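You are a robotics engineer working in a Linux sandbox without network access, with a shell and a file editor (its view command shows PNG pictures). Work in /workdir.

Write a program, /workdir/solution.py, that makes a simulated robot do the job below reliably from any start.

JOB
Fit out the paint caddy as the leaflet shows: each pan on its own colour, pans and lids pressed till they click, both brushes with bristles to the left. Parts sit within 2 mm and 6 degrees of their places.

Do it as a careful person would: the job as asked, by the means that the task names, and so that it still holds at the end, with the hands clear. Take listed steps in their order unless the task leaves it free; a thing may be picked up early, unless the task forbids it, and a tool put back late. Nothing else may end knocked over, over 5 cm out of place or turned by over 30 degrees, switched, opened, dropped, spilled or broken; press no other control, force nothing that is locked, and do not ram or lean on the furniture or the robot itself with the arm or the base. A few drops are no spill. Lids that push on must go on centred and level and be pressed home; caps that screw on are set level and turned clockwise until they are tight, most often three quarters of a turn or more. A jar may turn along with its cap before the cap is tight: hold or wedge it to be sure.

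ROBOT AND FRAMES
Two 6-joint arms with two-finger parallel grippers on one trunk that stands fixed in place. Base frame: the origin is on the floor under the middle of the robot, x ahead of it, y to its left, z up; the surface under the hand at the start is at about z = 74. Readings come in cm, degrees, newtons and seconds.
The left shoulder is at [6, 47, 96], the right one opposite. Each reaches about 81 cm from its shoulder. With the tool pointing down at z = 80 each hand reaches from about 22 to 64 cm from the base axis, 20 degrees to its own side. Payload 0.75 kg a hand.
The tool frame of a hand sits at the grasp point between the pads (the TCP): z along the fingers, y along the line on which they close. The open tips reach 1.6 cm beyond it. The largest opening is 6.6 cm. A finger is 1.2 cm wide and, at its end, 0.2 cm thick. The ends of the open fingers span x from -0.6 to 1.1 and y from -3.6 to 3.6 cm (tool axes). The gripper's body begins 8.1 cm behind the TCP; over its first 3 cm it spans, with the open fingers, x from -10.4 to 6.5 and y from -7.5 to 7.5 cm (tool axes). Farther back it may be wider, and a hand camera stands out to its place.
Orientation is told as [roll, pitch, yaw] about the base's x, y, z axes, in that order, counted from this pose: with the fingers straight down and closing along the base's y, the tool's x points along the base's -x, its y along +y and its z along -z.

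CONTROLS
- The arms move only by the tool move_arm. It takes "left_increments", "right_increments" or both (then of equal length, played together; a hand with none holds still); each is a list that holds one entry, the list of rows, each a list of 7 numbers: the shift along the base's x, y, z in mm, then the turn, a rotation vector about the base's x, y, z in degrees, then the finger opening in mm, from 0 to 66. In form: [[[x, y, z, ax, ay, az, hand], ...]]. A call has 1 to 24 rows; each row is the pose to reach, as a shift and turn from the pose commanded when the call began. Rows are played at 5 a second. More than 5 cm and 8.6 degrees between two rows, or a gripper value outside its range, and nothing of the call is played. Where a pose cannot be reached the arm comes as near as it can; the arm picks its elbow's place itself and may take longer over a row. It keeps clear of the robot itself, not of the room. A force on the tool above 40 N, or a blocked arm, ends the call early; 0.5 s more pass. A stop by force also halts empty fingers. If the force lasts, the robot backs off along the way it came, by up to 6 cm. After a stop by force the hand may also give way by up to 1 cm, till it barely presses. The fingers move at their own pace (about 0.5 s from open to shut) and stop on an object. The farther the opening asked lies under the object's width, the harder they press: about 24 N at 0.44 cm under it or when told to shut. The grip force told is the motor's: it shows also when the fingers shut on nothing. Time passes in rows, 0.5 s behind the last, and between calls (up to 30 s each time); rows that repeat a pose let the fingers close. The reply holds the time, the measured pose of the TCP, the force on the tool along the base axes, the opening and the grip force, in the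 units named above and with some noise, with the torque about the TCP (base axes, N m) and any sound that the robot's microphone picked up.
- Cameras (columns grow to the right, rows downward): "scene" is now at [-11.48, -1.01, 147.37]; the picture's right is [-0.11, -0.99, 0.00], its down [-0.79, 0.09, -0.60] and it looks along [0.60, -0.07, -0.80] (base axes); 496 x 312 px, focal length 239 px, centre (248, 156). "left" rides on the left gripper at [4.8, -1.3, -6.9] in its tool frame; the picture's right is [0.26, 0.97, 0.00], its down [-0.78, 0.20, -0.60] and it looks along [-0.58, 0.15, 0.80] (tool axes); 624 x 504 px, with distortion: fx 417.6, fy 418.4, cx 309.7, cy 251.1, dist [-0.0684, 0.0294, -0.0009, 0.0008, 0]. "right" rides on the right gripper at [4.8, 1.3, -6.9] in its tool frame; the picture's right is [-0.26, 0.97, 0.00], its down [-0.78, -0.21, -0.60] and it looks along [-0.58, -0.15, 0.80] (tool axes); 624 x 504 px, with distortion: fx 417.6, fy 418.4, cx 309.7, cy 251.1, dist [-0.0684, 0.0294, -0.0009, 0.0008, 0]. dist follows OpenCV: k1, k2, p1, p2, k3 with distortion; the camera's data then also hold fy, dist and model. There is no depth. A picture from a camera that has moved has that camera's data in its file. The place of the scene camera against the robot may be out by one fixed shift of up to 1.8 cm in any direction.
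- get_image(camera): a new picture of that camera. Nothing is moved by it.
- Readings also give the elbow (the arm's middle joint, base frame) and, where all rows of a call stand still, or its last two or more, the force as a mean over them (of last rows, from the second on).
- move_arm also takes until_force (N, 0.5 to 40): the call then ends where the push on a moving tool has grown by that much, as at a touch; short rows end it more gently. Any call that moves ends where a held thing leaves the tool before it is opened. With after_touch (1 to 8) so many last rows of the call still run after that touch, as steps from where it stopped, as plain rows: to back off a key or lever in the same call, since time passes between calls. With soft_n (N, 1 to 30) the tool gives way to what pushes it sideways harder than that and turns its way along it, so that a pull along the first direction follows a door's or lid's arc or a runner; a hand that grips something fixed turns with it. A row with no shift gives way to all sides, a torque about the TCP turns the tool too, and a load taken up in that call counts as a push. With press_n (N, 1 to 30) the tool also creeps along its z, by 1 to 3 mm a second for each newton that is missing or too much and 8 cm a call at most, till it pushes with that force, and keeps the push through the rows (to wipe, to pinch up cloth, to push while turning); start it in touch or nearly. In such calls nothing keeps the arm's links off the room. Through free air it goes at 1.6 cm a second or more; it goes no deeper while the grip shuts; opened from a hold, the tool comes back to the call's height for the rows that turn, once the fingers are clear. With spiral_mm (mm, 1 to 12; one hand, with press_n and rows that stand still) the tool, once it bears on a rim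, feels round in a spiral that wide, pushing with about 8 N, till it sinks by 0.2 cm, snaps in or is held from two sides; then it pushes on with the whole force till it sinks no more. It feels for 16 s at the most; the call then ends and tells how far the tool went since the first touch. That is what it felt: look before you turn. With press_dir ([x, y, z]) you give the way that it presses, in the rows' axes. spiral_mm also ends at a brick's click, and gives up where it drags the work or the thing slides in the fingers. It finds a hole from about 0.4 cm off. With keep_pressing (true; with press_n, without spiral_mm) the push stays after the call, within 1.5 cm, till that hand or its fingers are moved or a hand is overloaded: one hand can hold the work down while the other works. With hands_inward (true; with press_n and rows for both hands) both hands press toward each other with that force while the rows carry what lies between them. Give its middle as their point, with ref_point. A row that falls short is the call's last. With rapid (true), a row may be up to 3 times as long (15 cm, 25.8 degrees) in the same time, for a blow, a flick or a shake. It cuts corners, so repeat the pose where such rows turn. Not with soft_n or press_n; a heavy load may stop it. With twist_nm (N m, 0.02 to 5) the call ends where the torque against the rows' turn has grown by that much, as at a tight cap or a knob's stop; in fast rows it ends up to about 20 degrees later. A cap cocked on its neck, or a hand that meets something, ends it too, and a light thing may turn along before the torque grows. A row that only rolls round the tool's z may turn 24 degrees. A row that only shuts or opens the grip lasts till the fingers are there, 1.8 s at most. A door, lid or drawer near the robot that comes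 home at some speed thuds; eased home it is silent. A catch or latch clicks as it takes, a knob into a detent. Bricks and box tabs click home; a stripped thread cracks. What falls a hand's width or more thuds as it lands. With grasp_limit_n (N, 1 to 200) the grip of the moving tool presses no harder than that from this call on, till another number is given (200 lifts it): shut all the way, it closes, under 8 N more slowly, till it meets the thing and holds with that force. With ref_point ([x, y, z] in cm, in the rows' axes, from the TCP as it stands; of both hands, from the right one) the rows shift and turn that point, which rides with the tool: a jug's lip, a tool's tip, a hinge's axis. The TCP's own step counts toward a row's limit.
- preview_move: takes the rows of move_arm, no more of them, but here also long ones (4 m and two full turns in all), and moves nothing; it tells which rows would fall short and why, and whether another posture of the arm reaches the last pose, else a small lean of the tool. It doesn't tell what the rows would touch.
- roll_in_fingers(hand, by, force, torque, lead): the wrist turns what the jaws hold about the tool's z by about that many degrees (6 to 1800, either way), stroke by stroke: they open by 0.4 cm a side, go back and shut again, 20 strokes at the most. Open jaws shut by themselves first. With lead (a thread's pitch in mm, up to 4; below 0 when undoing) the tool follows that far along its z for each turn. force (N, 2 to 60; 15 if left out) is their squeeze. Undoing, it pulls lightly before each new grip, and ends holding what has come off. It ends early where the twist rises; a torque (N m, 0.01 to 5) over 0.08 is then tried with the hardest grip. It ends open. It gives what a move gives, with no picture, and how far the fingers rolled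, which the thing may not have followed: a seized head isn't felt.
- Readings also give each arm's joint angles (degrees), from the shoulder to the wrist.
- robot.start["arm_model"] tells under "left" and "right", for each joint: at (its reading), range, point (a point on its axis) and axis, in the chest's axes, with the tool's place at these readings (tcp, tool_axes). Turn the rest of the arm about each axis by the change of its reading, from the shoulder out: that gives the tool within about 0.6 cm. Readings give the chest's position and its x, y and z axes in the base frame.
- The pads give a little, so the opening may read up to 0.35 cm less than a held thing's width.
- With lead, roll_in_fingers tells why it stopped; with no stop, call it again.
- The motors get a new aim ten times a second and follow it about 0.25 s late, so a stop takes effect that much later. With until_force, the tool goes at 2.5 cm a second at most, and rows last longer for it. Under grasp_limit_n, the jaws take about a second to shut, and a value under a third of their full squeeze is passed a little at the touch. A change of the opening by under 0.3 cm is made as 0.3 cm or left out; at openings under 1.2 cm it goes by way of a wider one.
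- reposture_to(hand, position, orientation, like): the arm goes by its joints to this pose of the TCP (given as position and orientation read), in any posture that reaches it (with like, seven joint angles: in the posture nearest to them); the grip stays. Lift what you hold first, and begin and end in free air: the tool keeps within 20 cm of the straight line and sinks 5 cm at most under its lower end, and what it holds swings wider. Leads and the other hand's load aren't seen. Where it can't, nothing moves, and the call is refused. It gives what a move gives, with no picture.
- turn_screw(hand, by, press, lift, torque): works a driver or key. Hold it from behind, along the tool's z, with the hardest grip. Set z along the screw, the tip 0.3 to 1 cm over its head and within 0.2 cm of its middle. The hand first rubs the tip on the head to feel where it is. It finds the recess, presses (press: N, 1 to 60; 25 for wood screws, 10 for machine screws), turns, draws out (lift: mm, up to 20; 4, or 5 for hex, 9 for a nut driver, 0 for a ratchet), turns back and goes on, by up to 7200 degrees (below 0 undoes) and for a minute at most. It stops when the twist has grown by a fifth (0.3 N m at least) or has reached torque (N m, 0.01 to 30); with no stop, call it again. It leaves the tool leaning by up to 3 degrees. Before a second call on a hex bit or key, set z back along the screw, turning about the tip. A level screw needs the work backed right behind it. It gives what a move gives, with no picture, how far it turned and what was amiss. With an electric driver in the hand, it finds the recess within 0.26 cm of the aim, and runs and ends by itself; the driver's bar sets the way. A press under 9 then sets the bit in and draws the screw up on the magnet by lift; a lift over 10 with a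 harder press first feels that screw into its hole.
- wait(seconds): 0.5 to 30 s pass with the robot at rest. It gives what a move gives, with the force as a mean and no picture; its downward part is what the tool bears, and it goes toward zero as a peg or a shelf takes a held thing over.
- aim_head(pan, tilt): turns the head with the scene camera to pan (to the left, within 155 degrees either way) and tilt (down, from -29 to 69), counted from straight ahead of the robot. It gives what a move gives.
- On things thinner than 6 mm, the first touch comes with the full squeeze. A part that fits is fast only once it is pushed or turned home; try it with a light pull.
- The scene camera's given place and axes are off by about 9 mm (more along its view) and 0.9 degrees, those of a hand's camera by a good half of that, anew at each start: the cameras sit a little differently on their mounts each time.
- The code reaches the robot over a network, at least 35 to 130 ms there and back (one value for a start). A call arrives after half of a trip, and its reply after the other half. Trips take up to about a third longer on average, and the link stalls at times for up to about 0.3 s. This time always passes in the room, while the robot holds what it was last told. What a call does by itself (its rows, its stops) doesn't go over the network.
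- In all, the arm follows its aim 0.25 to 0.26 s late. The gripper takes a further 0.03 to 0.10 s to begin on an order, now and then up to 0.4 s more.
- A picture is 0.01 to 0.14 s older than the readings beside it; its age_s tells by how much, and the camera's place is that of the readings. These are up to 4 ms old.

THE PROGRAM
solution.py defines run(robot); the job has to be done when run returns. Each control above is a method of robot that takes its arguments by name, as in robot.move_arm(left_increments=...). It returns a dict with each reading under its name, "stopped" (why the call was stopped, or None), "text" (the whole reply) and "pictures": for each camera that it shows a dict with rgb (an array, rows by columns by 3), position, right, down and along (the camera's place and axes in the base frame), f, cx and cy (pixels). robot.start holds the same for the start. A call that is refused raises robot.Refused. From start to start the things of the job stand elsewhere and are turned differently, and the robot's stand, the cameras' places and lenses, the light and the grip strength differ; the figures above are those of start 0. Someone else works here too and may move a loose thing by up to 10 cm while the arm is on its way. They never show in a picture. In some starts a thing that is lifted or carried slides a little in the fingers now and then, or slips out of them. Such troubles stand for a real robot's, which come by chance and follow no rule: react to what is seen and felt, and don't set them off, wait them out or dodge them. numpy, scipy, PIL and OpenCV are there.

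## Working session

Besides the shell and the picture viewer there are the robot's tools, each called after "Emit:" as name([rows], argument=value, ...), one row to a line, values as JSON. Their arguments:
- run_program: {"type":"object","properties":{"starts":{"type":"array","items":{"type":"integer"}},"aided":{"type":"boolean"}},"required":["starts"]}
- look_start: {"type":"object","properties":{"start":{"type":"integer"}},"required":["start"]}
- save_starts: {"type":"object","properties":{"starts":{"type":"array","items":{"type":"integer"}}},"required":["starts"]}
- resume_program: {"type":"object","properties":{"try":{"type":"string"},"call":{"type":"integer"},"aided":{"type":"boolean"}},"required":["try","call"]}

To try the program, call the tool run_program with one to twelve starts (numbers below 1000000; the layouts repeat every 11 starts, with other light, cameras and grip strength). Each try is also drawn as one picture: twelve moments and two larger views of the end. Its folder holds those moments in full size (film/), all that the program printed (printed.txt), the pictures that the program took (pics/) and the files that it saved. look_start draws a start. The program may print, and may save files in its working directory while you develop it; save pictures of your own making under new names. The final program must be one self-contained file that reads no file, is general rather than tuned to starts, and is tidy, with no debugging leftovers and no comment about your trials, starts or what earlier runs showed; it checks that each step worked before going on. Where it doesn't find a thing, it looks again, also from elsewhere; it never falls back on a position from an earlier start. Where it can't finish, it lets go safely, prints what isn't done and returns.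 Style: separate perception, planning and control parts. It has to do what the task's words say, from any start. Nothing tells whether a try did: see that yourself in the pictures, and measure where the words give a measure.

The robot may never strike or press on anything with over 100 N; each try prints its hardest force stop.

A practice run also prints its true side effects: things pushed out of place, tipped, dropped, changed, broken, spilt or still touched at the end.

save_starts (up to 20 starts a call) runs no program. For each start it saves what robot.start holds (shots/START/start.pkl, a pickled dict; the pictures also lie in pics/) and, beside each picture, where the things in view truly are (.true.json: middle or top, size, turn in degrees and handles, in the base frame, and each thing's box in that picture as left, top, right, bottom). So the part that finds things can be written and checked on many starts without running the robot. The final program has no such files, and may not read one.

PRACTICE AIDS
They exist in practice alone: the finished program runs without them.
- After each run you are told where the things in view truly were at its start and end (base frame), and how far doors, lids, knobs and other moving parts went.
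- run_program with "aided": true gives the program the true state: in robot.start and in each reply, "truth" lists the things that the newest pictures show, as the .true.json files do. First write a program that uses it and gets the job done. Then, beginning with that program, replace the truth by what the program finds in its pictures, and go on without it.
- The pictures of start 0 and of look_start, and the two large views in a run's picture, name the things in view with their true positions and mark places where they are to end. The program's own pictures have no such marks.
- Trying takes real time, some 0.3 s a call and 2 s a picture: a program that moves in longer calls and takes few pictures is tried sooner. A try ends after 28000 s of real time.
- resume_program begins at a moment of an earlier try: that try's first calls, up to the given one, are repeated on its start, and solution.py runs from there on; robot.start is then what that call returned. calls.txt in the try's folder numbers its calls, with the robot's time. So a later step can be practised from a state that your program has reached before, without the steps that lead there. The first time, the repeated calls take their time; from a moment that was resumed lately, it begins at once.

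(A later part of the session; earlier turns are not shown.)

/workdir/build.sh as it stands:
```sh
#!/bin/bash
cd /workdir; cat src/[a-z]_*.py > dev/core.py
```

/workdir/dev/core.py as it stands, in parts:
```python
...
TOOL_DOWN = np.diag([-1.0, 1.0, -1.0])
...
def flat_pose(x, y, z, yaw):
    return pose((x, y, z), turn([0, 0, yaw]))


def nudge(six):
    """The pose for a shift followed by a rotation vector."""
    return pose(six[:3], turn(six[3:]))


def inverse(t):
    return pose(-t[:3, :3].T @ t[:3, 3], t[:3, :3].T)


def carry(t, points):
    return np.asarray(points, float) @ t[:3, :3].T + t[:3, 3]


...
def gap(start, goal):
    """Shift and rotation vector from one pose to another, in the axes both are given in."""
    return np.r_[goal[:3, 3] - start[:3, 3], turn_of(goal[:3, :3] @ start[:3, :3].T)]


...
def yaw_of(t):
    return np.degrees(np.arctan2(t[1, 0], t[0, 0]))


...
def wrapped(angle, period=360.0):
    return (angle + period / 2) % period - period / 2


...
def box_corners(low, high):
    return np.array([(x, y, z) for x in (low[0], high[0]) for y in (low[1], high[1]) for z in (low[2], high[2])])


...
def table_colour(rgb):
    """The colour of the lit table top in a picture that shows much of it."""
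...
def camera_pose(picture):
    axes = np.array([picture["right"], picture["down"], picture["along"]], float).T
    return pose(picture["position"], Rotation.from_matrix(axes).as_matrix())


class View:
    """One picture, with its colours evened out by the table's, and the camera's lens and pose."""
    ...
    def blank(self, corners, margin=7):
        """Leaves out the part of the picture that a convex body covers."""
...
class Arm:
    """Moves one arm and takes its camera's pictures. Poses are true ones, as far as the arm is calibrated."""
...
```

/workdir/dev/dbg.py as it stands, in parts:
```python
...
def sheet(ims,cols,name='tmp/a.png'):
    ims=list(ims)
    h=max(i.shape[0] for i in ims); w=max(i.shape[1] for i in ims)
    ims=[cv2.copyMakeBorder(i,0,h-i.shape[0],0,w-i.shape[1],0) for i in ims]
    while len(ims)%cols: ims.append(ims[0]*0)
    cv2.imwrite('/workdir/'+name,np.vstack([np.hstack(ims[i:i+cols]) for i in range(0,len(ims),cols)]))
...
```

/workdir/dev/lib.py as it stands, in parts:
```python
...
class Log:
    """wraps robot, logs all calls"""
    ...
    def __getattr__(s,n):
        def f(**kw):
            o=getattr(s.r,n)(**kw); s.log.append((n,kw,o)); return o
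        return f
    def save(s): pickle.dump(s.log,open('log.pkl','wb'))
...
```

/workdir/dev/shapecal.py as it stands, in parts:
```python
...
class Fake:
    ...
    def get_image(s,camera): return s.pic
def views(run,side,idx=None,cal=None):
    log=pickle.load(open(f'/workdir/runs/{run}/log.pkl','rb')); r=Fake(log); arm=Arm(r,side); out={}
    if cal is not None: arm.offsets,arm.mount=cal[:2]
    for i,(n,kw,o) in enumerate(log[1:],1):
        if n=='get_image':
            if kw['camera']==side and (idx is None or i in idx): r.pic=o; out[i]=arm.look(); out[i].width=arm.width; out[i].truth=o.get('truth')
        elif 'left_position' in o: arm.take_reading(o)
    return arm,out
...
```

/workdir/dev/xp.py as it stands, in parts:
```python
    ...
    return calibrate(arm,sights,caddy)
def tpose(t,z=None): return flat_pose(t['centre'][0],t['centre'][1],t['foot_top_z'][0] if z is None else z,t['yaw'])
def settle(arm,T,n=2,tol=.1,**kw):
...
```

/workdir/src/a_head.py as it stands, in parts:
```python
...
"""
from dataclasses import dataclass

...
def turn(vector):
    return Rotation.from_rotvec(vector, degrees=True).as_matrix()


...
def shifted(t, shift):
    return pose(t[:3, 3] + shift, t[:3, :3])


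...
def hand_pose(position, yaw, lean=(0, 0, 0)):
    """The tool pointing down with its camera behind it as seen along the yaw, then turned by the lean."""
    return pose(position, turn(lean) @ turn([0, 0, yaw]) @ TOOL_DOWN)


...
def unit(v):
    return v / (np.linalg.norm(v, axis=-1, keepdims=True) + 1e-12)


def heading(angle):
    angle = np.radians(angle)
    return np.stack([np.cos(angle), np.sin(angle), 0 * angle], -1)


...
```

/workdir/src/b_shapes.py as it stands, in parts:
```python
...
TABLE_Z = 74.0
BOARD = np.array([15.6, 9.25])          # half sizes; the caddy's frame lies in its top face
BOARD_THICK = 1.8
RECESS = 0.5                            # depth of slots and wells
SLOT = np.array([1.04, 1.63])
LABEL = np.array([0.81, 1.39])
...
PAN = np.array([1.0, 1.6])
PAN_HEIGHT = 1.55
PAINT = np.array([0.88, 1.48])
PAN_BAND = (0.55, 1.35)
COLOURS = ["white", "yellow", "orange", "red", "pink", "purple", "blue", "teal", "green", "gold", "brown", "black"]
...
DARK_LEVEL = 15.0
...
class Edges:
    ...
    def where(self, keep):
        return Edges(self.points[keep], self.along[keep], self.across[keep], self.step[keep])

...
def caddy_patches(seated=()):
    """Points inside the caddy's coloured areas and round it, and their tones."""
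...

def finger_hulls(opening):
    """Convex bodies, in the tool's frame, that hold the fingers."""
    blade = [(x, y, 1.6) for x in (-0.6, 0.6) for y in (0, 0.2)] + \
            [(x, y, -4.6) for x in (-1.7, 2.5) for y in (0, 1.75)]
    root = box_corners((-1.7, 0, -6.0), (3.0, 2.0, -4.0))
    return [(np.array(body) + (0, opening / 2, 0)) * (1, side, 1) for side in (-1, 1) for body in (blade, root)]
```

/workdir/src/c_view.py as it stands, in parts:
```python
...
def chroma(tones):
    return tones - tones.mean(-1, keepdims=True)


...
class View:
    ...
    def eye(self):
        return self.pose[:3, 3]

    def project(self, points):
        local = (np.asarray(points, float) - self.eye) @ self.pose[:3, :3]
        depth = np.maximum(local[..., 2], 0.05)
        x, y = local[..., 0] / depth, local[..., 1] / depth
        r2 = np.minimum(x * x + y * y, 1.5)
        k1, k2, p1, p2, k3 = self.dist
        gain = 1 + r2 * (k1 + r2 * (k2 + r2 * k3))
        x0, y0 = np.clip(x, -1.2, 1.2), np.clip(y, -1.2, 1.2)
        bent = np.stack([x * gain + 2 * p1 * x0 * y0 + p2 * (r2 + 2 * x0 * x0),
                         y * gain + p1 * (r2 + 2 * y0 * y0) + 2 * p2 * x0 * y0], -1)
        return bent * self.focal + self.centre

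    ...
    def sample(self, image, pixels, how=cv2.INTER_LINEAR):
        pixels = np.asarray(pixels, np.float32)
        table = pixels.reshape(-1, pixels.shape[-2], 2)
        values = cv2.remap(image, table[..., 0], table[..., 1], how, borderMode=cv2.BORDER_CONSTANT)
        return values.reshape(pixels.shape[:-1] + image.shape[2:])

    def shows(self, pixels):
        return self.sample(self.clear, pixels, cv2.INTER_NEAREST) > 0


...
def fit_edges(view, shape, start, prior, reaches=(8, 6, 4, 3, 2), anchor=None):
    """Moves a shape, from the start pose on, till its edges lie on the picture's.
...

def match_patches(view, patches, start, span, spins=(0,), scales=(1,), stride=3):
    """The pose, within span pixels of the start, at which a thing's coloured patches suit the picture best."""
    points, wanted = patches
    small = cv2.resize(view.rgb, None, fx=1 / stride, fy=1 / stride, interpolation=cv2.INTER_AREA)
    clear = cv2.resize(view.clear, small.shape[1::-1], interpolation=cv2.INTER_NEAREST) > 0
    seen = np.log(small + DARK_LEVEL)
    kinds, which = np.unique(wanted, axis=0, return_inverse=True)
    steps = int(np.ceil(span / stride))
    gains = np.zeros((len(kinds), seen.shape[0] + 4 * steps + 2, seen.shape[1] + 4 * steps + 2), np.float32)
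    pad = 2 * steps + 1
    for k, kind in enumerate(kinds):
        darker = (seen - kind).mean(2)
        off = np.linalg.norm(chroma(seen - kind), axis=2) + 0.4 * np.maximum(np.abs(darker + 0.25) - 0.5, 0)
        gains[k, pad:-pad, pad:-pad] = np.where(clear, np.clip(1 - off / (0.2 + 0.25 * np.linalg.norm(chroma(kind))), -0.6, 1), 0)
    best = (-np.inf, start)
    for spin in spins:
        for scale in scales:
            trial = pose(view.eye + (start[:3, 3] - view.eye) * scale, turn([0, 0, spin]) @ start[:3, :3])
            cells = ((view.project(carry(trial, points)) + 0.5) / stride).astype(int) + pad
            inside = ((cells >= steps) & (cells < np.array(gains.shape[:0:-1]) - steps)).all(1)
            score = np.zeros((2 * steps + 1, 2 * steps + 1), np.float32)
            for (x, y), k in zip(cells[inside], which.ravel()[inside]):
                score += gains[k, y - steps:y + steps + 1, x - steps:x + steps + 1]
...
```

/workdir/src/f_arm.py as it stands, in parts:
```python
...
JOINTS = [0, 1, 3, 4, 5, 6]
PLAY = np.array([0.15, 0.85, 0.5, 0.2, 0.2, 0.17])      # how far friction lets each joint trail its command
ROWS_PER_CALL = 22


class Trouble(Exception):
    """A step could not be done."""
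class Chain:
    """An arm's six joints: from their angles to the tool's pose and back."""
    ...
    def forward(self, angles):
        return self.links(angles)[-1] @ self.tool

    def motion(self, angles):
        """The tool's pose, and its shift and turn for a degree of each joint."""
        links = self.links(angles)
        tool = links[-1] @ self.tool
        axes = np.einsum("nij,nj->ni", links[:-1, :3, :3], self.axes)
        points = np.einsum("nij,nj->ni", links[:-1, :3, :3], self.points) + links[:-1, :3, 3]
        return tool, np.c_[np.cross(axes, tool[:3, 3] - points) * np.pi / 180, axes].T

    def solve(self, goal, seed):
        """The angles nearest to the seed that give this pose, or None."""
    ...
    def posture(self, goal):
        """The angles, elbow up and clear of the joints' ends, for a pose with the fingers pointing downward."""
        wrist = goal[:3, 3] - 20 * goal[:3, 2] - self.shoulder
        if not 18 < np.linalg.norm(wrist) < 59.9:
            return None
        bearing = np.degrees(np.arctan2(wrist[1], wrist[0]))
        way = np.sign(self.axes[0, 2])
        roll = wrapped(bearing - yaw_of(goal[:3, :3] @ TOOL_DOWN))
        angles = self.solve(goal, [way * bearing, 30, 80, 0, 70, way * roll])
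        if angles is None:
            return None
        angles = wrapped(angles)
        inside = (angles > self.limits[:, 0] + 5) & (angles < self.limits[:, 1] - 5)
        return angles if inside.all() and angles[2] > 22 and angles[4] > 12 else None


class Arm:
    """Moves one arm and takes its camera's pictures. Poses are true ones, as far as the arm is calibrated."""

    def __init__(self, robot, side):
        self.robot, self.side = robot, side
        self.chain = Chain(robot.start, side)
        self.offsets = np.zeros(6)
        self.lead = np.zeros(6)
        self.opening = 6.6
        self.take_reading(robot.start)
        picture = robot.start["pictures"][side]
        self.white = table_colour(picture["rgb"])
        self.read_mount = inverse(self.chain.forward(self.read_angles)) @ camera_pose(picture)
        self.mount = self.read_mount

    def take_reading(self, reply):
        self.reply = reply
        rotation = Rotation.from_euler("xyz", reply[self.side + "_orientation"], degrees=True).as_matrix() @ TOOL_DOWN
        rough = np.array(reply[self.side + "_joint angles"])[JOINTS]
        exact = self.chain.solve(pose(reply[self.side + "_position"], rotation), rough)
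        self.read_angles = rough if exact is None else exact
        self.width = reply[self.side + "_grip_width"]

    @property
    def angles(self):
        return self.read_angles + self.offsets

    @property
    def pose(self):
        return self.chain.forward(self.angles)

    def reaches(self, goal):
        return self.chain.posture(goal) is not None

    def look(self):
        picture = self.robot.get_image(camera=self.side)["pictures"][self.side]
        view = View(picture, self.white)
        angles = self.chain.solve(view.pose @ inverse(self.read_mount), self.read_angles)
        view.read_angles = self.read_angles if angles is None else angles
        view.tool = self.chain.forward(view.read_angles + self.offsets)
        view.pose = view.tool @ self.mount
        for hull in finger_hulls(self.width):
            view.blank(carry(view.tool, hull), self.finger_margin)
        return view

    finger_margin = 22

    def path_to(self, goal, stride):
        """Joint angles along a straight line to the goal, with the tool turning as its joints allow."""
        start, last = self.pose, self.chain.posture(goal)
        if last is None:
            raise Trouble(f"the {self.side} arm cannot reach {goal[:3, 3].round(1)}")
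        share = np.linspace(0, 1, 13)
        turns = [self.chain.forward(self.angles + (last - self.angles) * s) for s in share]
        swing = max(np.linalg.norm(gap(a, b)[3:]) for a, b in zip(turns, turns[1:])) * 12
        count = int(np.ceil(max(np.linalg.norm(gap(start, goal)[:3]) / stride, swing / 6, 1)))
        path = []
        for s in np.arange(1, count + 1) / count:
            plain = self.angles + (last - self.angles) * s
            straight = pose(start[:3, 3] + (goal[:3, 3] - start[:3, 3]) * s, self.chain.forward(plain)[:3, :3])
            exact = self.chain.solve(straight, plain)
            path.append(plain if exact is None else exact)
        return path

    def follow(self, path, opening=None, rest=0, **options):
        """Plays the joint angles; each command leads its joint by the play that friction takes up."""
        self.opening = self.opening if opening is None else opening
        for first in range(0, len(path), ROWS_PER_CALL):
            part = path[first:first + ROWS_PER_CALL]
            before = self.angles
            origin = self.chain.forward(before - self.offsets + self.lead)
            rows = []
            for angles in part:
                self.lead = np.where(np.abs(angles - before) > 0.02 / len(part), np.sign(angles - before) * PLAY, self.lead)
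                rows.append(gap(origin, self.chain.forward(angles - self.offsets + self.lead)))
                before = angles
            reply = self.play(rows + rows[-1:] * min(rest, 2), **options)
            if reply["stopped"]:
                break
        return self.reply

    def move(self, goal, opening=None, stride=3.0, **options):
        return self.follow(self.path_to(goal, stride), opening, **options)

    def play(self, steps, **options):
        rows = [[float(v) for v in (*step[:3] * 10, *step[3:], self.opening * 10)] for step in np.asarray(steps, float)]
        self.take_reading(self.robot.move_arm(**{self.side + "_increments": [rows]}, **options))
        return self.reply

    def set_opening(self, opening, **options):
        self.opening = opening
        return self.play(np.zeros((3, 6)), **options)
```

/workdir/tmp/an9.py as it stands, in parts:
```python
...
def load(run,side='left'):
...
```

```bash
cd /workdir; python3 - <<'E'
import re
s=open('src/b_shapes.py').read()
s=s.replace("PAN_HEIGHT = 1.55\nPAINT = np.array([0.88, 1.48])\nPAN_BAND = (0.55, 1.35)","PAN_HEIGHT = 1.5\nPAINT = np.array([0.9, 1.5])\nPAN_BAND = (0.53, 1.29)")
s=s.replace("BOARD_THICK = 1.8\n","BOARD_THICK = 1.8\nCADDY_Z = TABLE_Z + BOARD_THICK\n")
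open('src/b_shapes.py','w').write(s)
s=open('src/f_arm.py').read()
i=s.index('class Arm:')
head=s[:i].replace('''PLAY = np.array([0.15, 0.85, 0.5, 0.2, 0.2, 0.17])      # how far friction lets each joint trail its command
ROWS_PER_CALL = 22
''','''BASE, SHOULDER, ELBOW, SWIVEL, PITCH, ROLL = range(6)
PLAY = np.array([0.08, 0.72, 0.3, 0.05, 0.07, 0.05])    # how far friction lets each joint trail its command
STIFFNESS = np.array([2.4, 2.4, 2.4, 1.1, 1.1, 1.1])    # N m for a degree
WRIST_TO_TOOL = 20.0
ROWS_PER_CALL = 24
''').replace("goal[:3, 3] - 20 * goal[:3, 2]","goal[:3, 3] - WRIST_TO_TOOL * goal[:3, 2]")
open('src/f_arm.py','w').write(head+'''class Arm:
    """Moves one arm and takes its camera's pictures. Poses are true ones, as far as the arm is calibrated."""

    def __init__(self, robot, side):
        self.robot, self.side = robot, side
        self.chain = Chain(robot.start, side)
        self.take_reading(robot.start)
        self.command = self.read_angles
        self.offsets = np.zeros(6)      # true angles less those read
        self.bias = np.zeros(6)         # what a command needs beyond its aim and the play
        self.way = np.zeros(6)          # the way each joint last went
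        self.opening = WIDE_OPEN
        self.sounds = ""
        picture = robot.start["pictures"][side]
        self.white = table_colour(picture["rgb"])
        self.read_mount = inverse(self.chain.forward(self.read_angles)) @ camera_pose(picture)
        self.mount = self.read_mount
        self.finger_margin = 22

    def take_reading(self, reply):
        self.reply = reply
        rotation = Rotation.from_euler("xyz", reply[self.side + "_orientation"], degrees=True).as_matrix() @ TOOL_DOWN
        rough = np.array(reply[self.side + "_joint angles"])[JOINTS]
        exact = self.chain.solve(pose(reply[self.side + "_position"], rotation), rough)
        self.read_angles = rough if exact is None else exact
        self.width = reply[self.side + "_grip_width"]

    @property
    def angles(self):
        return self.read_angles + self.offsets

    @property
    def pose(self):
        return self.chain.forward(self.angles)

    def reaches(self, goal):
        return self.chain.posture(goal) is not None

    def flex(self, force, torque=(0, 0, 0), point=(0, 0, 0)):
        """How far the commands must lie beyond the joints for a point of the tool to push like this."""
        jacobian = self.chain.motion(self.angles, point)[1]
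        return (jacobian[:3].T @ force * 1.8 / np.pi + jacobian[3:].T @ torque) / STIFFNESS

    def look(self):
        picture = self.robot.get_image(camera=self.side)["pictures"][self.side]
        view = View(picture, self.white)
        angles = self.chain.solve(view.pose @ inverse(self.read_mount), self.read_angles)
        view.read_angles = self.read_angles if angles is None else angles
        view.tool = self.chain.forward(view.read_angles + self.offsets)
        view.pose = view.tool @ self.mount
        for hull in finger_hulls(self.width):
            view.blank(carry(view.tool, hull), self.finger_margin)
        return view

    def play(self, commands, **options):
        """Sends these joint commands as the rows of one call."""
        origin = self.chain.forward(self.command)
        steps = [gap(origin, self.chain.forward(command)) for command in commands]
        rows = [[float(v) for v in (*step[:3] * 10, *step[3:], self.opening * 10)] for step in steps]
        self.take_reading(self.robot.move_arm(**{self.side + "_increments": [rows]}, **options))
        self.command = commands[-1]
        self.sounds += self.reply["text"]
        if self.reply["stopped"]:
            wrench = (-np.array(self.reply[self.side + name]) for name in ("_wrist_force", "_ft_torque"))
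            self.command = self.read_angles + np.clip(self.flex(*wrench, (0, 0, -WRIST_TO_TOOL)), -2, 2)
        return not self.reply["stopped"]

    def follow(self, path, opening=None, **options):
        """Goes through these joint angles; each command leads its joint by the play that friction takes up."""
        self.opening = self.opening if opening is None else opening
        commands, anchor = [], self.angles
        for angles in path:
            turned = np.abs(angles - anchor) > 0.2 * PLAY
            self.way = np.where(turned, np.sign(angles - anchor), self.way)
            anchor = np.where(turned, angles, anchor)
            commands.append(angles - self.offsets + self.bias + self.way * PLAY)
        commands = self.in_steps(commands, 2.9 if options.get("rapid") else 0.97)
        parts = np.array_split(commands, int(np.ceil(len(commands) / ROWS_PER_CALL)))
        return all(self.play(part, **options) for part in parts)

    def in_steps(self, commands, limit):
        """The commands, with more put between those that lie farther apart than a row may."""
        out = [self.command]
        for command in commands:
            step = gap(self.chain.forward(out[-1]), self.chain.forward(command))
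            size = max(np.linalg.norm(step[:3]) / 5.0, np.linalg.norm(step[3:]) / 8.6) / limit
            out += list(np.linspace(out[-1], command, 2 if size < 1 else int(1.3 * size) + 2)[1:])
        return np.array(out[1:])

    def path_to(self, goal, angles, stride, swing=7.0):
        """Joint angles along a straight line to the goal, with the tool turning as its joints allow."""
        start, last = self.chain.forward(angles), self.chain.posture(goal)
        if last is None:
            raise Trouble(f"the {self.side} arm cannot reach {goal[:3, 3].round(1)}")
        turns = [self.chain.forward(a) for a in np.linspace(angles, last, 7)]
        turning = max(np.linalg.norm(gap(a, b)[3:]) for a, b in zip(turns, turns[1:])) * 6
        count = int(np.ceil(max(np.linalg.norm(gap(start, goal)[:3]) / stride, turning / swing, 1)))
        path = []
        for share in np.arange(1, count + 1) / count:
            plain = angles + (last - angles) * share
            tool = self.chain.forward(plain)
            line = start[:3, 3] + (goal[:3, 3] - start[:3, 3]) * share
            outward = np.linalg.norm((line - self.chain.shoulder)[:2]) > 24
            exact = self.chain.solve(pose(line if outward else np.r_[tool[:2, 3], line[2]], tool[:3, :3]), plain)
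            path.append(plain if exact is None or np.abs(exact - plain).max() > 60 else exact)
        return path

    def move(self, *legs, opening=None):
        """Goes along straight lines; a leg is a goal and the cm to go in each row."""
        path = [self.angles]
        for goal, stride in legs:
            path += self.path_to(goal, path[-1], stride, 18.0 if stride > 4.5 else 7.0)
        if not self.follow(path[1:], opening, rapid=True):
            raise Trouble(f"the {self.side} arm was stopped on its way: {self.reply['stopped']}")

    def steer(self, goal, point=(0, 0, 0), rows=2, bearing=False):
        """A small step that brings a point of the tool to where the goal pose has it, and the tool to its yaw.

        The elbow rests and the shoulder alone sets the height, so that a light push on the work lasts through it.
        """
        joints = [BASE, SHOULDER, PITCH, ROLL]
        tool, jacobian = self.chain.motion(self.angles, point)
        miss = np.r_[carry(goal, point) - carry(tool, point), gap(tool, goal)[5]]
        aim = self.angles
        aim[joints] += np.linalg.solve(jacobian[[0, 1, 2, 5]][:, joints], miss)
        self.way[[ELBOW, SWIVEL]] = 0
        if not self.follow([aim] * rows):
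            raise Trouble(f"the {self.side} arm was stopped: {self.reply['stopped']}")
        left = np.clip(aim - self.angles, -0.6, 0.6)
        if bearing:
            left[SHOULDER] = 0
        self.bias = np.clip(self.bias + 0.5 * left, -1.2, 1.2)

    def set_opening(self, opening, **options):
        self.opening = opening
        self.play([self.command], **options)

''')
s=open('src/f_arm.py').read()
s=s.replace('''    def motion(self, angles):
        """The tool's pose, and its shift and turn for a degree of each joint."""''','''    def motion(self, angles, point=(0, 0, 0)):
        """The tool's pose, and the shift of a point of it and its turn for a degree of each joint."""''').replace("np.cross(axes, tool[:3, 3] - points)","np.cross(axes, carry(tool, point) - points)").replace("ROWS_PER_CALL = 24\n","ROWS_PER_CALL = 24\nWIDE_OPEN = 6.6\n")
open('src/f_arm.py','w').write(s)
s=open('src/b_shapes.py').read()
i=s.index('def finger_hulls')
s=s[:i]+'''def finger_hulls(opening):
    """Convex bodies, in the tool's frame, that hold the fingers."""
    blade = [(x, y, 1.6) for x in (-0.1, 0.9) for y in (0, 0.2)] + \\
            [(x, y, -4.6) for x in (-1.7, 2.5) for y in (0, 1.75)]
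    root = box_corners((-1.7, 0, -6.0), (3.0, 2.0, -4.0))
    return [(np.array(body) + (0, opening / 2, 0)) * (1, side, 1) for side in (-1, 1) for body in (blade, root)]


'''
open('src/b_shapes.py','w').write(s)
E
./build.sh; cat > tmp/an18.py <<'E'
import sys; sys.path.insert(0,'/workdir/dev')
from shapecal import *
ims=[]
for run,side,idx in (('008_start9','left',(11,13,15)),('008_start9','right',(68,)),('009_start9','left',(33,75))):
    arm,vs=views(run,side,idx); off,M=pickle.load(open(f'tmp/c_008_start9_{side}.pkl','rb'))
    for i,v in vs.items():
        v.pose=M; v.clear[:]=1
        for h in finger_hulls(v.width): v.blank(h,2)
        im=np.clip(255*(v.rgb/220)**.6,0,255).astype(np.uint8)[:,:,::-1].copy()
        cv2.drawContours(im,cv2.findContours(v.clear,cv2.RETR_LIST,cv2.CHAIN_APPROX_NONE)[0],-1,(0,255,0)); ims.append(im)
sheet(ims,3)
E
python3 tmp/an18.py
```

```text
(no output)
```

View /workdir/tmp/a.png

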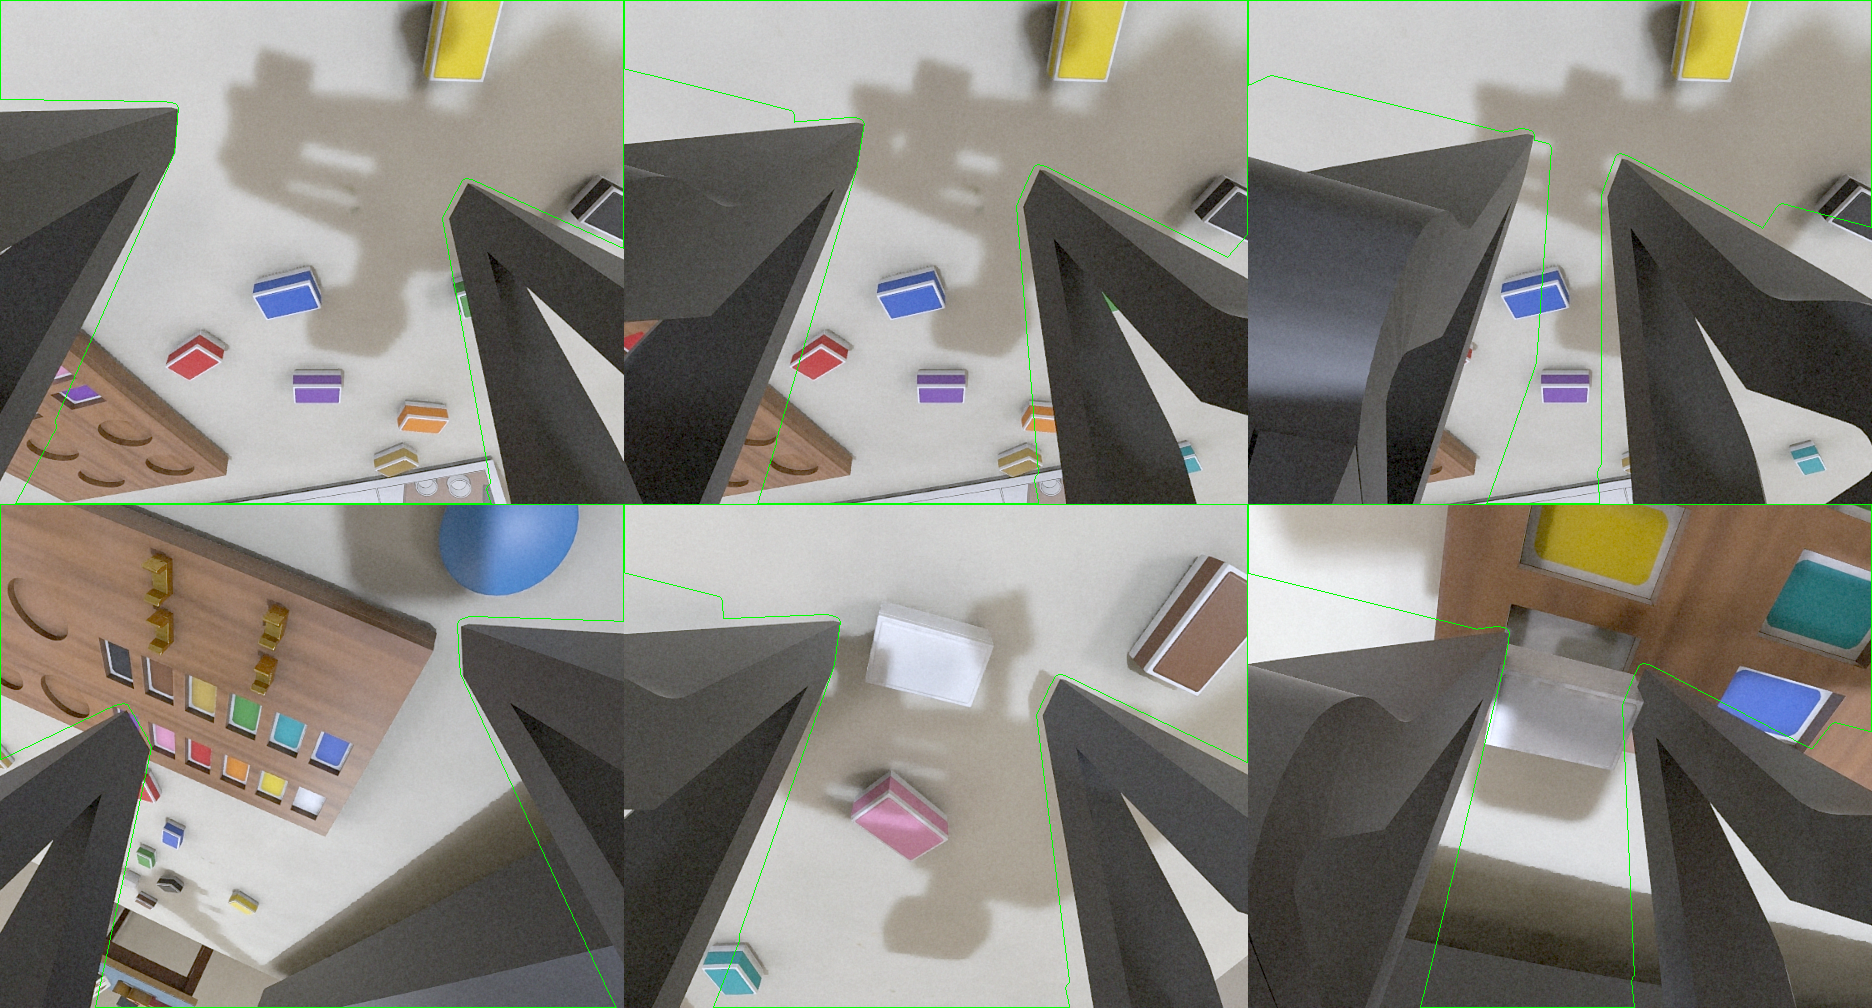

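```bash
cd /workdir; python3 - <<'E'
s=open('src/b_shapes.py').read()
s=s.replace("for x in (-1.7, 2.5) for y in (0, 1.75)]","for x in (-1.35, 2.45) for y in (0, 1.75)]").replace("box_corners((-1.7, 0, -6.0), (3.0, 2.0, -4.0))","box_corners((-1.35, 0.05, -6.0), (2.75, 2.0, -4.6))")
open('src/b_shapes.py','w').write(s)
s=open('src/c_view.py').read()
old=s[s.index("    for k, kind in enumerate(kinds):\n        darker"):s.index("    best = (-np.inf, start)")]
s=s.replace(old,'''    for k, kind in enumerate(kinds):
        gains[k, pad:-pad, pad:-pad] = likeness(seen, kind) * clear
''')
s=s.replace('''def match_patches(''','''def likeness(seen, wanted):
    """From 1 where the tones seen suit the one wanted, in light or shade, down to -0.6."""
    darker = (seen - wanted).mean(-1)
    off = np.linalg.norm(chroma(seen - wanted), axis=-1) + 0.4 * np.maximum(np.abs(darker + 0.25) - 0.5, 0)
    return np.clip(1 - off / (0.2 + 0.25 * np.linalg.norm(chroma(wanted))), -0.6, 1)


def match_patches(''')
open('src/c_view.py','w').write(s)
E
cat > src/d_caddy.py <<'E'
# ======================================================================================
# Perception: the caddy, and calibrating the arms by it
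# ======================================================================================

def search_caddy(view, cell=0.5):
    """Likely poses of the caddy anywhere on the table, the best first."""
    xs, ys = np.arange(0, 100, cell), np.arange(-70, 70, cell)
    pixels = view.project(np.stack(np.broadcast_arrays(xs[:, None], ys[None], CADDY_Z), -1))
    seen, clear = np.log(view.sample(view.rgb, pixels) + DARK_LEVEL), view.shows(pixels)
    points, wanted = caddy_patches()
    kinds, which = np.unique(wanted, axis=0, return_inverse=True)
    gains = [(likeness(seen, kind) * clear).astype(np.float32) for kind in kinds]
    pad, found = int(21 / cell), []
    for yaw in range(0, 360, 4):
        cells = (carry(flat_pose(0, 0, 0, yaw), points)[:, :2] / cell).round().astype(int) + pad
        score = sum(gains[k][i:i + len(xs) - 2 * pad, j:j + len(ys) - 2 * pad] for (i, j), k in zip(cells, which.ravel()))
        i, j = np.unravel_index(score.argmax(), score.shape)
        found.append((score[i, j], flat_pose(xs[i + pad], ys[j + pad], CADDY_Z, yaw)))
    poses = []
    for _, caddy in sorted(found, key=lambda item: -item[0]):
        if all(abs(wrapped(yaw_of(caddy) - yaw_of(other))) > 30 for other in poses):
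            poses.append(caddy)
    return poses[:2]


def sight_caddy(view, guess):
    """Fits the empty caddy to a picture from a camera whose pose is known only roughly."""
    start, _ = match_patches(view, caddy_patches(), guess, 80, (-8, -4, 0, 4, 8), (0.92, 1, 1.08))
    fit = fit_edges(view, caddy_edges, start, [2, 2, 2, 5, 5, 5], (12, 9, 7, 5, 4, 3, 2))
    return fit if fit.share > 0.62 and fit.count > 150 else None


def calibrate(arms, sights, caddy):
    """Sets each arm's joint offsets and camera mount so that all (arm, view, fit) sights agree. Gives the caddy's pose."""
    prepared = []
    for arm, view, fit in sights:
        lever = np.eye(6)
        lever[:3, 3:] = np.cross(np.eye(3), fit.pose[:3, 3] - view.eye).T * np.pi / 180
        spread = 4 * fit.covariance + lever @ np.diag([0.03] * 3 + [0.06] * 3) ** 2 @ lever.T
        prepared.append((arms.index(arm), view.read_angles, inverse(view.pose) @ fit.pose,
                         np.linalg.inv(np.linalg.cholesky(spread))))
    prior = np.array(([2.5] * 6 + [0.7] * 3 + [0.7] * 3 + [0.2, 0.2, 0.2]) * len(arms) + [5, 5, 10])

    def parts(values):
        own = values[:-3].reshape(len(arms), 15)
        mounts = [arm.read_mount @ nudge(v[6:12]) for arm, v in zip(arms, own)]
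        places = [flat_pose(*(caddy[:2, 3] + v[:2]), CADDY_Z, yaw_of(caddy) + v[2]) for v in own[:, 12:] + values[-3:]]
        return own[:, :6], mounts, places

    def misses(values):
        offsets, mounts, places = parts(values)
        rows = [weight @ gap(places[k], arms[k].chain.forward(angles + offsets[k]) @ mounts[k] @ seen)
                for k, angles, seen, weight in prepared]
        return np.r_[np.ravel(rows), values / prior]

    solution = least_squares(misses, np.zeros(len(prior)), x_scale=prior, max_nfev=15)
    solution = least_squares(misses, solution.x, x_scale=prior, loss="cauchy", f_scale=2.5, max_nfev=15)
    offsets, mounts, places = parts(solution.x)
    for arm, offset, mount in zip(arms, offsets, mounts):
        arm.offsets, arm.mount = offset, mount
    doubts = np.sqrt(np.diag(np.linalg.inv(solution.jac.T @ solution.jac)))[:-3].reshape(len(arms), 15)
    return places[0], doubts[:, 6:9].max(1)


E
cat > tmp/an19.py <<'E'
import sys; sys.path.insert(0,'/workdir/dev')
from shapecal import *
import json,time
for s in range(31):
    o=pickle.load(open(f'shots/{s}/start.pkl','rb')); t=[x for x in json.load(open(f'shots/{s}/pics/000_scene.true.json'))['things'] if 'caddy' in x['name']][0]
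    p=o['pictures']['scene']; t0=time.time(); v=View(p,table_colour(p['rgb'])); C=search_caddy(v)
    print(s,table_colour(p['rgb']),[(c[:2,3]-t['centre'][:2],round(wrapped(yaw_of(c)-t['yaw']))) for c in C],round(time.time()-t0,2))
E
./build.sh; python3 tmp/an19.py
```

```text
0 [170. 149. 116.] [(array([-2.4,  0.4]), -1), (array([-1.9,  0.4]), 179)] 0.26
1 [160. 153. 129.] [(array([-2. , -0.3]), 2), (array([-2. , -0.3]), -178)] 0.25
2 [134. 122.  94.] [(array([2.6, 2. ]), -4), (array([2.6, 2. ]), -180)] 0.25
3 [153. 138. 111.] [(array([-2.3, -1.9]), 1), (array([-1.8, -1.4]), -179)] 0.25
4 [153. 133. 107.] [(array([-6.5, -1.1]), 0), (array([-6.5, -1.1]), -180)] 0.25
5 [173. 161. 132.] [(array([ 0.2, -0.4]), 1), (array([ 0.2, -0.4]), -179)] 0.25
6 [165. 154. 124.] [(array([-2.3, -0.1]), -2), (array([-2.3, -0.1]), 178)] 0.25
7 [163. 139. 106.] [(array([-0.6, -0.3]), 1), (array([-0.6, -0.3]), -179)] 0.25
8 [174. 153. 122.] [(array([-1.9, -1.5]), 0), (array([-1.9, -1.5]), -180)] 0.26
9 [182. 170. 143.] [(array([-1.9,  0.6]), 3), (array([-1.9,  0.6]), -177)] 0.26
10 [152. 133. 106.] [(array([-1.3, -0.5]), -2), (array([-1.3,  0. ]), 178)] 0.25
11 [154. 140. 116.] [(array([-3.9, -0.1]), 3), (array([-3.9, -0.6]), -177)] 0.25
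12 [157. 138. 112.] [(array([-2.5,  1.2]), -2), (array([-2. ,  1.2]), 178)] 0.26
13 [153. 137. 107.] [(array([-2.4, -0.6]), 0), (array([-2.4, -0.6]), -180)] 0.26
14 [174. 155. 123.] [(array([-0.8,  1.1]), 1), (array([-0.8,  1.1]), -179)] 0.25
15 [170. 151. 118.] [(array([-3. , -0.6]), 0), (array([-3. , -0.6]), -180)] 0.26
16 [149. 131. 108.] [(array([-1.8,  2.1]), 1), (array([-1.3,  2.1]), -179)] 0.25
17 [166. 151. 121.] [(array([-2.3, -1.6]), -2), (array([-2.3, -1.6]), 178)] 0.25
18 [173. 154. 122.] [(array([-2.1,  0.2]), 1), (array([-2.1,  0.2]), -179)] 0.25
19 [151. 133. 109.] [(array([-0.9,  2. ]), 0), (array([-0.9,  2. ]), -180)] 0.25
20 [170. 156. 129.] [(array([-2.9,  1.6]), -1), (array([-2.9,  2.1]), 179)] 0.25
21 [170. 150. 115.] [(array([-1.8, -2. ]), -2), (array([-1.8, -2. ]), 178)] 0.25
22 [167. 150. 119.] [(array([-0.9, -1.1]), -1), (array([-0.9, -1.1]), 179)] 0.25
23 [191. 160. 123.] [(array([-1. , -1.3]), -2), (array([-1. , -1.3]), 178)] 0.25
24 [174. 144. 111.] [(array([-2.9, -1. ]), 0), (array([-2.9, -1. ]), -180)] 0.26
25 [150. 131. 104.] [(array([ 0.7, -0.4]), 1), (array([ 0.7, -0.4]), -179)] 0.25
26 [160. 140. 109.] [(array([ 0.5, -0.6]), 0), (array([ 1. , -0.6]), -180)] 0.24
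27 [160. 146. 116.] [(array([ 0.7, -0.9]), 5), (array([ 0.7, -1.9]), 177)] 0.25
28 [177. 160. 130.] [(array([-3.8,  0.5]), -2), (array([-2.8,  1.5]), -178)] 0.25
29 [162. 139. 109.] [(array([-4.6, -0.3]), 1), (array([-4.6, -1.8]), -179)] 0.25
30 [175. 156. 126.] [(array([0.6, 0.5]), -4), (array([0.6, 0.5]), -180)] 0.25
```

```bash
cd /workdir; cat > src/g_views.py <<'E'
# ======================================================================================
# Planning: where to look from
# ======================================================================================

TRAVEL_Z = 85.0
BETWEEN_TIPS = np.array([0.4, 0.0, 1.6])
WORK_AREA = np.array([(18.0, -62.0), (77.0, 64.0)])


def bearing_from(arm, point):
    return np.degrees(np.arctan2(*(np.asarray(point)[:2] - arm.chain.shoulder[:2])[::-1]))


def parking_pose(arm):
    return hand_pose(arm.chain.shoulder + (25, 0.1 * arm.chain.shoulder[1], 4), 0)


def view_pose(arm, target, distance, swing=0.0, lean=(0, 0)):
    """The tool's pose for seeing the target between the fingertips.

    Swing turns the tool from the way out from its shoulder; lean tips the fingers to the left and outward.
    """
    bearing = bearing_from(arm, target)
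    tool = hand_pose((0, 0, 0), bearing + swing, turn([0, 0, bearing]) @ [lean[0], -lean[1], 0])
    eye = arm.mount[:3, 3]
    return shifted(tool, target - carry(tool, eye + distance * unit(BETWEEN_TIPS - eye)))


def in_free_air(arm, tool, lowest=TRAVEL_Z - 1):
    """Whether the hand keeps above the things, off the robot's platform and short of the leaflet."""
    return tool[2, 3] >= lowest and 23 <= tool[0, 3] <= 60 and arm.reaches(tool)


def calibration_poses(arm, caddy, count, rng):
    """Poses that show the caddy from postures as unlike each other as may be."""
    poses, features = [], []
    for _ in range(500):
        target = carry(caddy, (rng.uniform(-11, 3), rng.uniform(-1, 5), 0))
        tool = view_pose(arm, target, rng.uniform(17, 36), rng.uniform(-125, 125), (rng.uniform(-18, 18), rng.uniform(-12, 32)))
        if len(poses) < 60 and tool[2, 3] < 100 and in_free_air(arm, tool):
            poses.append(tool)
            features.append(arm.chain.posture(tool) / [40, 30, 30, 14, 16, 45])
    features = np.array(features)
    chosen = [int(np.abs(features[:, ROLL]).argmin())]
    while len(chosen) < min(count, len(poses)):
        chosen.append(int(np.linalg.norm(features[:, None] - features[chosen], axis=2).min(1).argmax()))
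    return [poses[k] for k in sorted(chosen, key=lambda k: features[k, ROLL])]


def well_seen(view, points):
    """Which points of the table a view shows, with room round them, from near and steeply enough."""
    sight = view.eye - points
    distance = np.linalg.norm(sight, axis=1)
    seen = (distance < 42) & (sight[:, 2] > 0.62 * distance)
    for offset in heading(np.arange(4) * 90.0) * 2.5:
        seen &= view.shows(view.project(points + offset))
    return seen


def survey_poses(arm, sample_view, points, rng):
    """A few poses whose pictures together show the points, as far as the arm can show them."""
    poses, cover = [], []
    for _ in range(700):
        target = points[rng.integers(len(points))]
        tool = view_pose(arm, target, rng.uniform(28, 38), rng.normal(0, 60), (0, rng.uniform(-15, 15)))
        if len(poses) < 200 and in_free_air(arm, tool):
            poses.append(tool)
            cover.append(well_seen(sample_view.seen_from(tool @ arm.mount), points))
    chosen, unseen = [], np.ones(len(points), bool)
    while poses:
        gains = (np.array(cover) & unseen).sum(1)
        if gains.max() < max(1, 0.006 * len(points)):
            break
        chosen.append(poses[gains.argmax()])
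        unseen &= ~cover[gains.argmax()]
    return shortest_tour(arm, chosen)


def shortest_tour(arm, poses):
    left, tour, angles = [(arm.chain.posture(tool), tool) for tool in poses], [], arm.angles
    while left:
        angles, tool = left.pop(int(np.argmin([np.abs((other - angles) * [2, 2, 1, 1, 1, 1]).max() for other, _ in left])))
        tour.append(tool)
    return tour


def table_points(low, high, spacing=3.0):
    xs, ys = np.meshgrid(np.arange(low[0], high[0] + 0.1, spacing), np.arange(low[1], high[1] + 0.1, spacing))
    return np.c_[xs.ravel(), ys.ravel(), np.full(xs.size, TABLE_Z + 1)]


E
python3 - <<'E'
s=open('/workdir/src/c_view.py').read()
s=s.replace('''    def project(self, points):''','''    def seen_from(self, camera):
        other = copy.copy(self)
        other.pose = camera
        return other

    def project(self, points):''')
open('/workdir/src/c_view.py','w').write(s)
s=open('/workdir/src/a_head.py').read()
s=s.replace("from dataclasses import","import copy\nfrom dataclasses import")
open('/workdir/src/a_head.py','w').write(s)
s=open('/workdir/dev/lib.py').read()
s=s.replace("o=getattr(s.r,n)(**kw); s.log.append((n,kw,o)); return o","t=time.time(); o=getattr(s.r,n)(**kw); o['real']=(t,time.time()); s.log.append((n,kw,o)); return o")
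open('/workdir/dev/lib.py','w').write(s)
s=open('/workdir/dev/xp.py').read()
a=s.index('def calibrate'); b=s.index('def tpose')
s=s[:a]+s[b:]
a=s.index('STIFF=')
s=s[:a]
open('/workdir/dev/xp.py','w').write(s)
E
./build.sh; cat > tmp/an20.py <<'E'
import sys; sys.path.insert(0,'/workdir/dev')
from shapecal import *
import time
for side,lo,hi in(('left',(20,0),(76,62)),('right',(20,-60),(76,2))):
    arm,vs=views('008_start9',side,(11,68)); v=list(vs.values())[0]
    for C in (flat_pose(60.4,2,75.8,-88),flat_pose(43.9,-6.1,75.8,5),flat_pose(55.1,-8.7,75.8,91)):
        t=time.time(); P=calibration_poses(arm,C,8,np.random.default_rng(0)); print(side,len(P),time.time()-t)
        print(np.array([np.r_[p[:3,3],arm.chain.posture(p)] for p in P]).round(0))
    pts=table_points(lo,hi); t=time.time(); P=survey_poses(arm,v,pts,np.random.default_rng(0)); print(len(P),time.time()-t,np.any([well_seen(v.seen_from(p@arm.mount),pts) for p in P],0).mean())
    print(np.array([np.r_[p[:3,3],arm.chain.posture(p)] for p in P]).round(0))
E
python3 tmp/an20.py
```

```text
left 8 0.0799107551574707
[[  59.    7.   84.   40.   54.   50.  -16.   49. -111.]
 [  56.   16.   84.   24.   39.   82.   38.   38.  -76.]
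 [  57.   23.   94.   21.   43.   48.   11.   85.  -43.]
 [  43.   21.   92.   41.    8.  115.  -29.   31.  -19.]
 [  45.   17.   96.   29.   16.   93.   26.   54.   -3.]
 [  57.   10.   84.   38.   50.   55.   -5.   53.   -2.]
 [  57.   11.   90.   33.   42.   60.   11.   54.  117.]
 [  57.    9.   86.   43.   46.   63.  -27.   46.  144.]]
left 8 0.08086609840393066
[[  51.    5.   90.   37.   42.   61.   23.   55. -145.]
 [  41.   -2.   84.   58.   40.   76.  -20.   37. -105.]
 [  30.    4.   88.   56.   21.  101.   21.   38.  -17.]
 [  30.   -2.   92.   68.   51.   36.  -11.   99.    1.]
 [  30.   10.   86.   60.   12.  123.  -25.   14.    7.]
 [  32.   -7.   90.   62.   37.   68.   11.   51.  116.]
 [  35.   -9.   93.   69.   51.   36.  -21.   77.  134.]
 [  26.   -6.   86.   76.   34.   87.  -34.   37.  155.]]
left 8 0.08647918701171875
[[  58.    7.   88.   31.   57.   37.   24.   68. -115.]
 [  53.   11.   93.   36.   30.   76.    7.   44.  -99.]
 [  49.    8.   96.   41.   45.   40.    5.   85.  -65.]
 [  40.   -6.   92.   63.   52.   38.  -19.   75.  -11.]
 [  37.    6.   92.   61.   22.   92.  -30.   49.   -4.]
 [  48.   -2.   86.   43.   58.   37.   21.   68.    3.]
 [  39.    1.   91.   50.   27.   86.   18.   37.    7.]
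 [  47.   -7.   86.   52.   57.   40.    3.   54.  104.]]
15 0.18648171424865723 0.9899749373433584
[[  24.   37.   96.   27.  -18.  130.    2.   79.   15.]
 [  31.   45.   95.    6.   -7.  121.   -1.   78.  -32.]
 [  27.   41.  100.   17.  -24.  124.   -1.   82.  -88.]
 [  36.   33.   94.   24.   -7.  123.    4.   54. -134.]
 [  36.   23.   99.   36.   -0.  106.    5.   63. -108.]
 [  36.   19.   96.   43.   16.   88.   -1.   83.  -76.]
 [  55.   18.   97.   30.   35.   55.    3.   77.  -88.]
 [  51.   48.   99.   -1.   27.   65.   -1.  100.  -31.]
 [  59.   39.   99.    8.   43.   37.   -0.  104.  -25.]
 [  53.   27.   94.   23.   40.   52.   -0.   95.  -18.]
 [  55.   32.   94.   16.   47.   40.    1.  106.   21.]
 [  57.   41.   98.    6.   36.   51.    1.   98.   57.]
 [  36.   48.  102.   -4.   -0.   99.    4.   96.   47.]
 [  34.    6.   99.   56.   35.   52.    1.  101.    9.]
 [  34.    3.   94.   57.   52.   32.    2.  111.   78.]]
right 8 0.08619546890258789
[[ 54.  -7.  93.  39.  38.  64.   3.  48. -80.]
 [ 54.   0.  88.  49.  58.  36. -19.  59. -75.]
 [ 54.  -5.  86.  35.  54.  46.  23.  62. -33.]
 [ 47.  -6.  89.  50.  31.  84. -23.  38.   2.]
 [ 48.   0.  90.  52.  56.  33. -10.  78.  16.]
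 [ 52.   0.  87.  44.  49.  56.   4.  44.  18.]
 [ 53.  -2.  95.  40.  45.  49.  16.  57.  94.]
 [ 47.   6.  90.  59.  59.  30. -25.  68. 100.]]
right 8 0.07884454727172852
[[  50.  -18.   99.   30.   25.   70.   13.   72. -143.]
 [  40.  -10.   85.   43.   26.  101.   20.   32. -134.]
 [  38.  -11.   96.   54.   12.   96.  -17.   52.  -99.]
 [  34.   -9.   96.   54.   23.   77.   -1.   80.   -1.]
 [  29.  -14.   91.   56.    2.  121.   -4.   35.   20.]
 [  30.  -10.   86.   65.   15.  118.  -43.   28.   79.]
 [  40.   -7.   85.   45.   28.   98.   27.   29.   95.]
 [  35.    3.   93.   64.   42.   51.  -12.   76.  122.]]
right 8 0.07967424392700195
[[  53.  -28.   84.   14.   27.  103.   44.   32. -168.]
 [  59.  -25.   99.   18.   36.   51.   12.   79. -140.]
 [  54.  -24.   89.   29.   25.   91.  -12.   40. -116.]
 [  44.  -14.   96.   42.   30.   66.   -1.   83.   -2.]
 [  37.  -19.   87.   40.    8.  127.   10.   14.   13.]
 [  36.  -19.   93.   55.    6.  113.  -32.   51.   21.]
 [  53.  -12.   85.   33.   37.   81.   22.   36.  102.]
 [  47.   -1.   92.   53.   41.   60.  -21.   57.  141.]]
13 0.18236899375915527 0.9874686716791979
[[  23.  -37.   99.   28.  -20.  125.    2.   87.   11.]
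 [  26.  -46.   99.    6.  -33.  134.   -2.   74.   30.]
 [  35.  -52.  100.  -10.   -3.  106.    0.   89.  -11.]
 [  52.  -60.   94.  -16.   17.   92.    1.   56.  -38.]
 [  59.  -36.   95.   11.   34.   61.    1.   76.  -62.]
 [  49.  -30.  101.   22.   30.   57.   -1.  105.  -38.]
 [  49.  -16.   98.   36.   34.   57.    0.   84.  -27.]
 [  49.  -40.   94.    9.   24.   79.    1.   86.   25.]
 [  49.   -3.   94.   46.   53.   29.   -2.   86.   41.]
 [  29.  -15.   94.   53.   18.   89.    2.   85.   36.]
 [  25.  -24.   96.   51.   -0.  111.    1.   80.   -4.]
 [  27.  -15.   97.   56.   -2.  111.   -0.   57.  -14.]
 [  42.  -19.   96.   38.   18.   85.    1.   74. -117.]]
```

```bash
cd /workdir; sed -i 's/(distance < 42)/(distance < 56)/; s/rng.uniform(28, 38), rng.normal(0, 60), (0, rng.uniform(-15, 15))/rng.uniform(38, 48), rng.normal(0, 50), (0, rng.uniform(-20, 15))/' src/g_views.py; ./build.sh; python3 tmp/an20.py | awk 'NF==3 && !/left|right/' 
cat > solution.py <<'E'
import sys,time; sys.path.insert(0,'/workdir/dev')
from xp import *
def run(robot):
    robot=Log(robot); arms=L,R=[Arm(robot,k) for k in('left','right')]; rng=np.random.default_rng(0); known={}
    def note(tag):
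        o=robot.log[-1][2]; o['tag']=tag
        for t in o.get('truth',[]): known[(t['name'],round(t['centre'][0]),round(t['centre'][1]))]=t
    try:
        for a in arms: a.move((parking_pose(a),9))
        robot.aim_head(pan=0,tilt=55); p=robot.get_image(camera='scene')['pictures']['scene']; note('scene')
        C=search_caddy(View(p,table_colour(p['rgb'])))[0]; sights=[]
        for a in arms:
            guess=None; own=[]
            for T in calibration_poses(a,C,7,rng):
                a.move((T,9)); v=a.look(); note('calib')
                f=sight_caddy(v,search_caddy(v)[0] if guess is None else guess)
                if f: own.append((a,v,f)); guess,d=calibrate([a],own,f.pose if guess is None else guess)
                print(a.side,f and (round(f.share,2),f.count),d,end='; ')
            sights+=own; C,d=calibrate(arms,sights,C); a.finger_margin=6
            print('\n',C[:2,3],yaw_of(C),d,a.offsets,gap(a.read_mount,a.mount))
            sg=1 if a is L else -1
            for T in survey_poses(a,v,table_points((20,0 if a is L else -60),(76,62 if a is L else 2)),rng):
                a.move((T,9)); a.look(); note('survey')
            for name in (['white','black','gold'] if a is L else ['cup','dish','lid','brush']):
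                ts=sorted([t for t in known.values() if name in t['name'] and (name!='cup' or 'lid' not in t['name'])],key=lambda t:np.linalg.norm(t['centre']-a.chain.shoulder))
                if not ts: continue
                for dist,sw in (((16,0),) if a is L else ((19,-40),(15,30))):
                    for lean in range(0,45,5):
                        T=view_pose(a,np.array(ts[0]['centre']),dist+(4 if name=='brush' else 0),sw,(0,lean))
                        if a.reaches(T) and T[2,3]>80: a.move((shifted(a.pose,[0,0,0]),9),(T,9)); a.look(); note('close '+name); break
            a.move((parking_pose(a),9))
        pickle.dump(([(a.offsets,a.mount) for a in arms],C,list(known.values())),open('cal.pkl','wb'))
    finally: robot.save()
E
```

```text
8 0.18000006675720215 0.9949874686716792
9 0.18571233749389648 1.0
```

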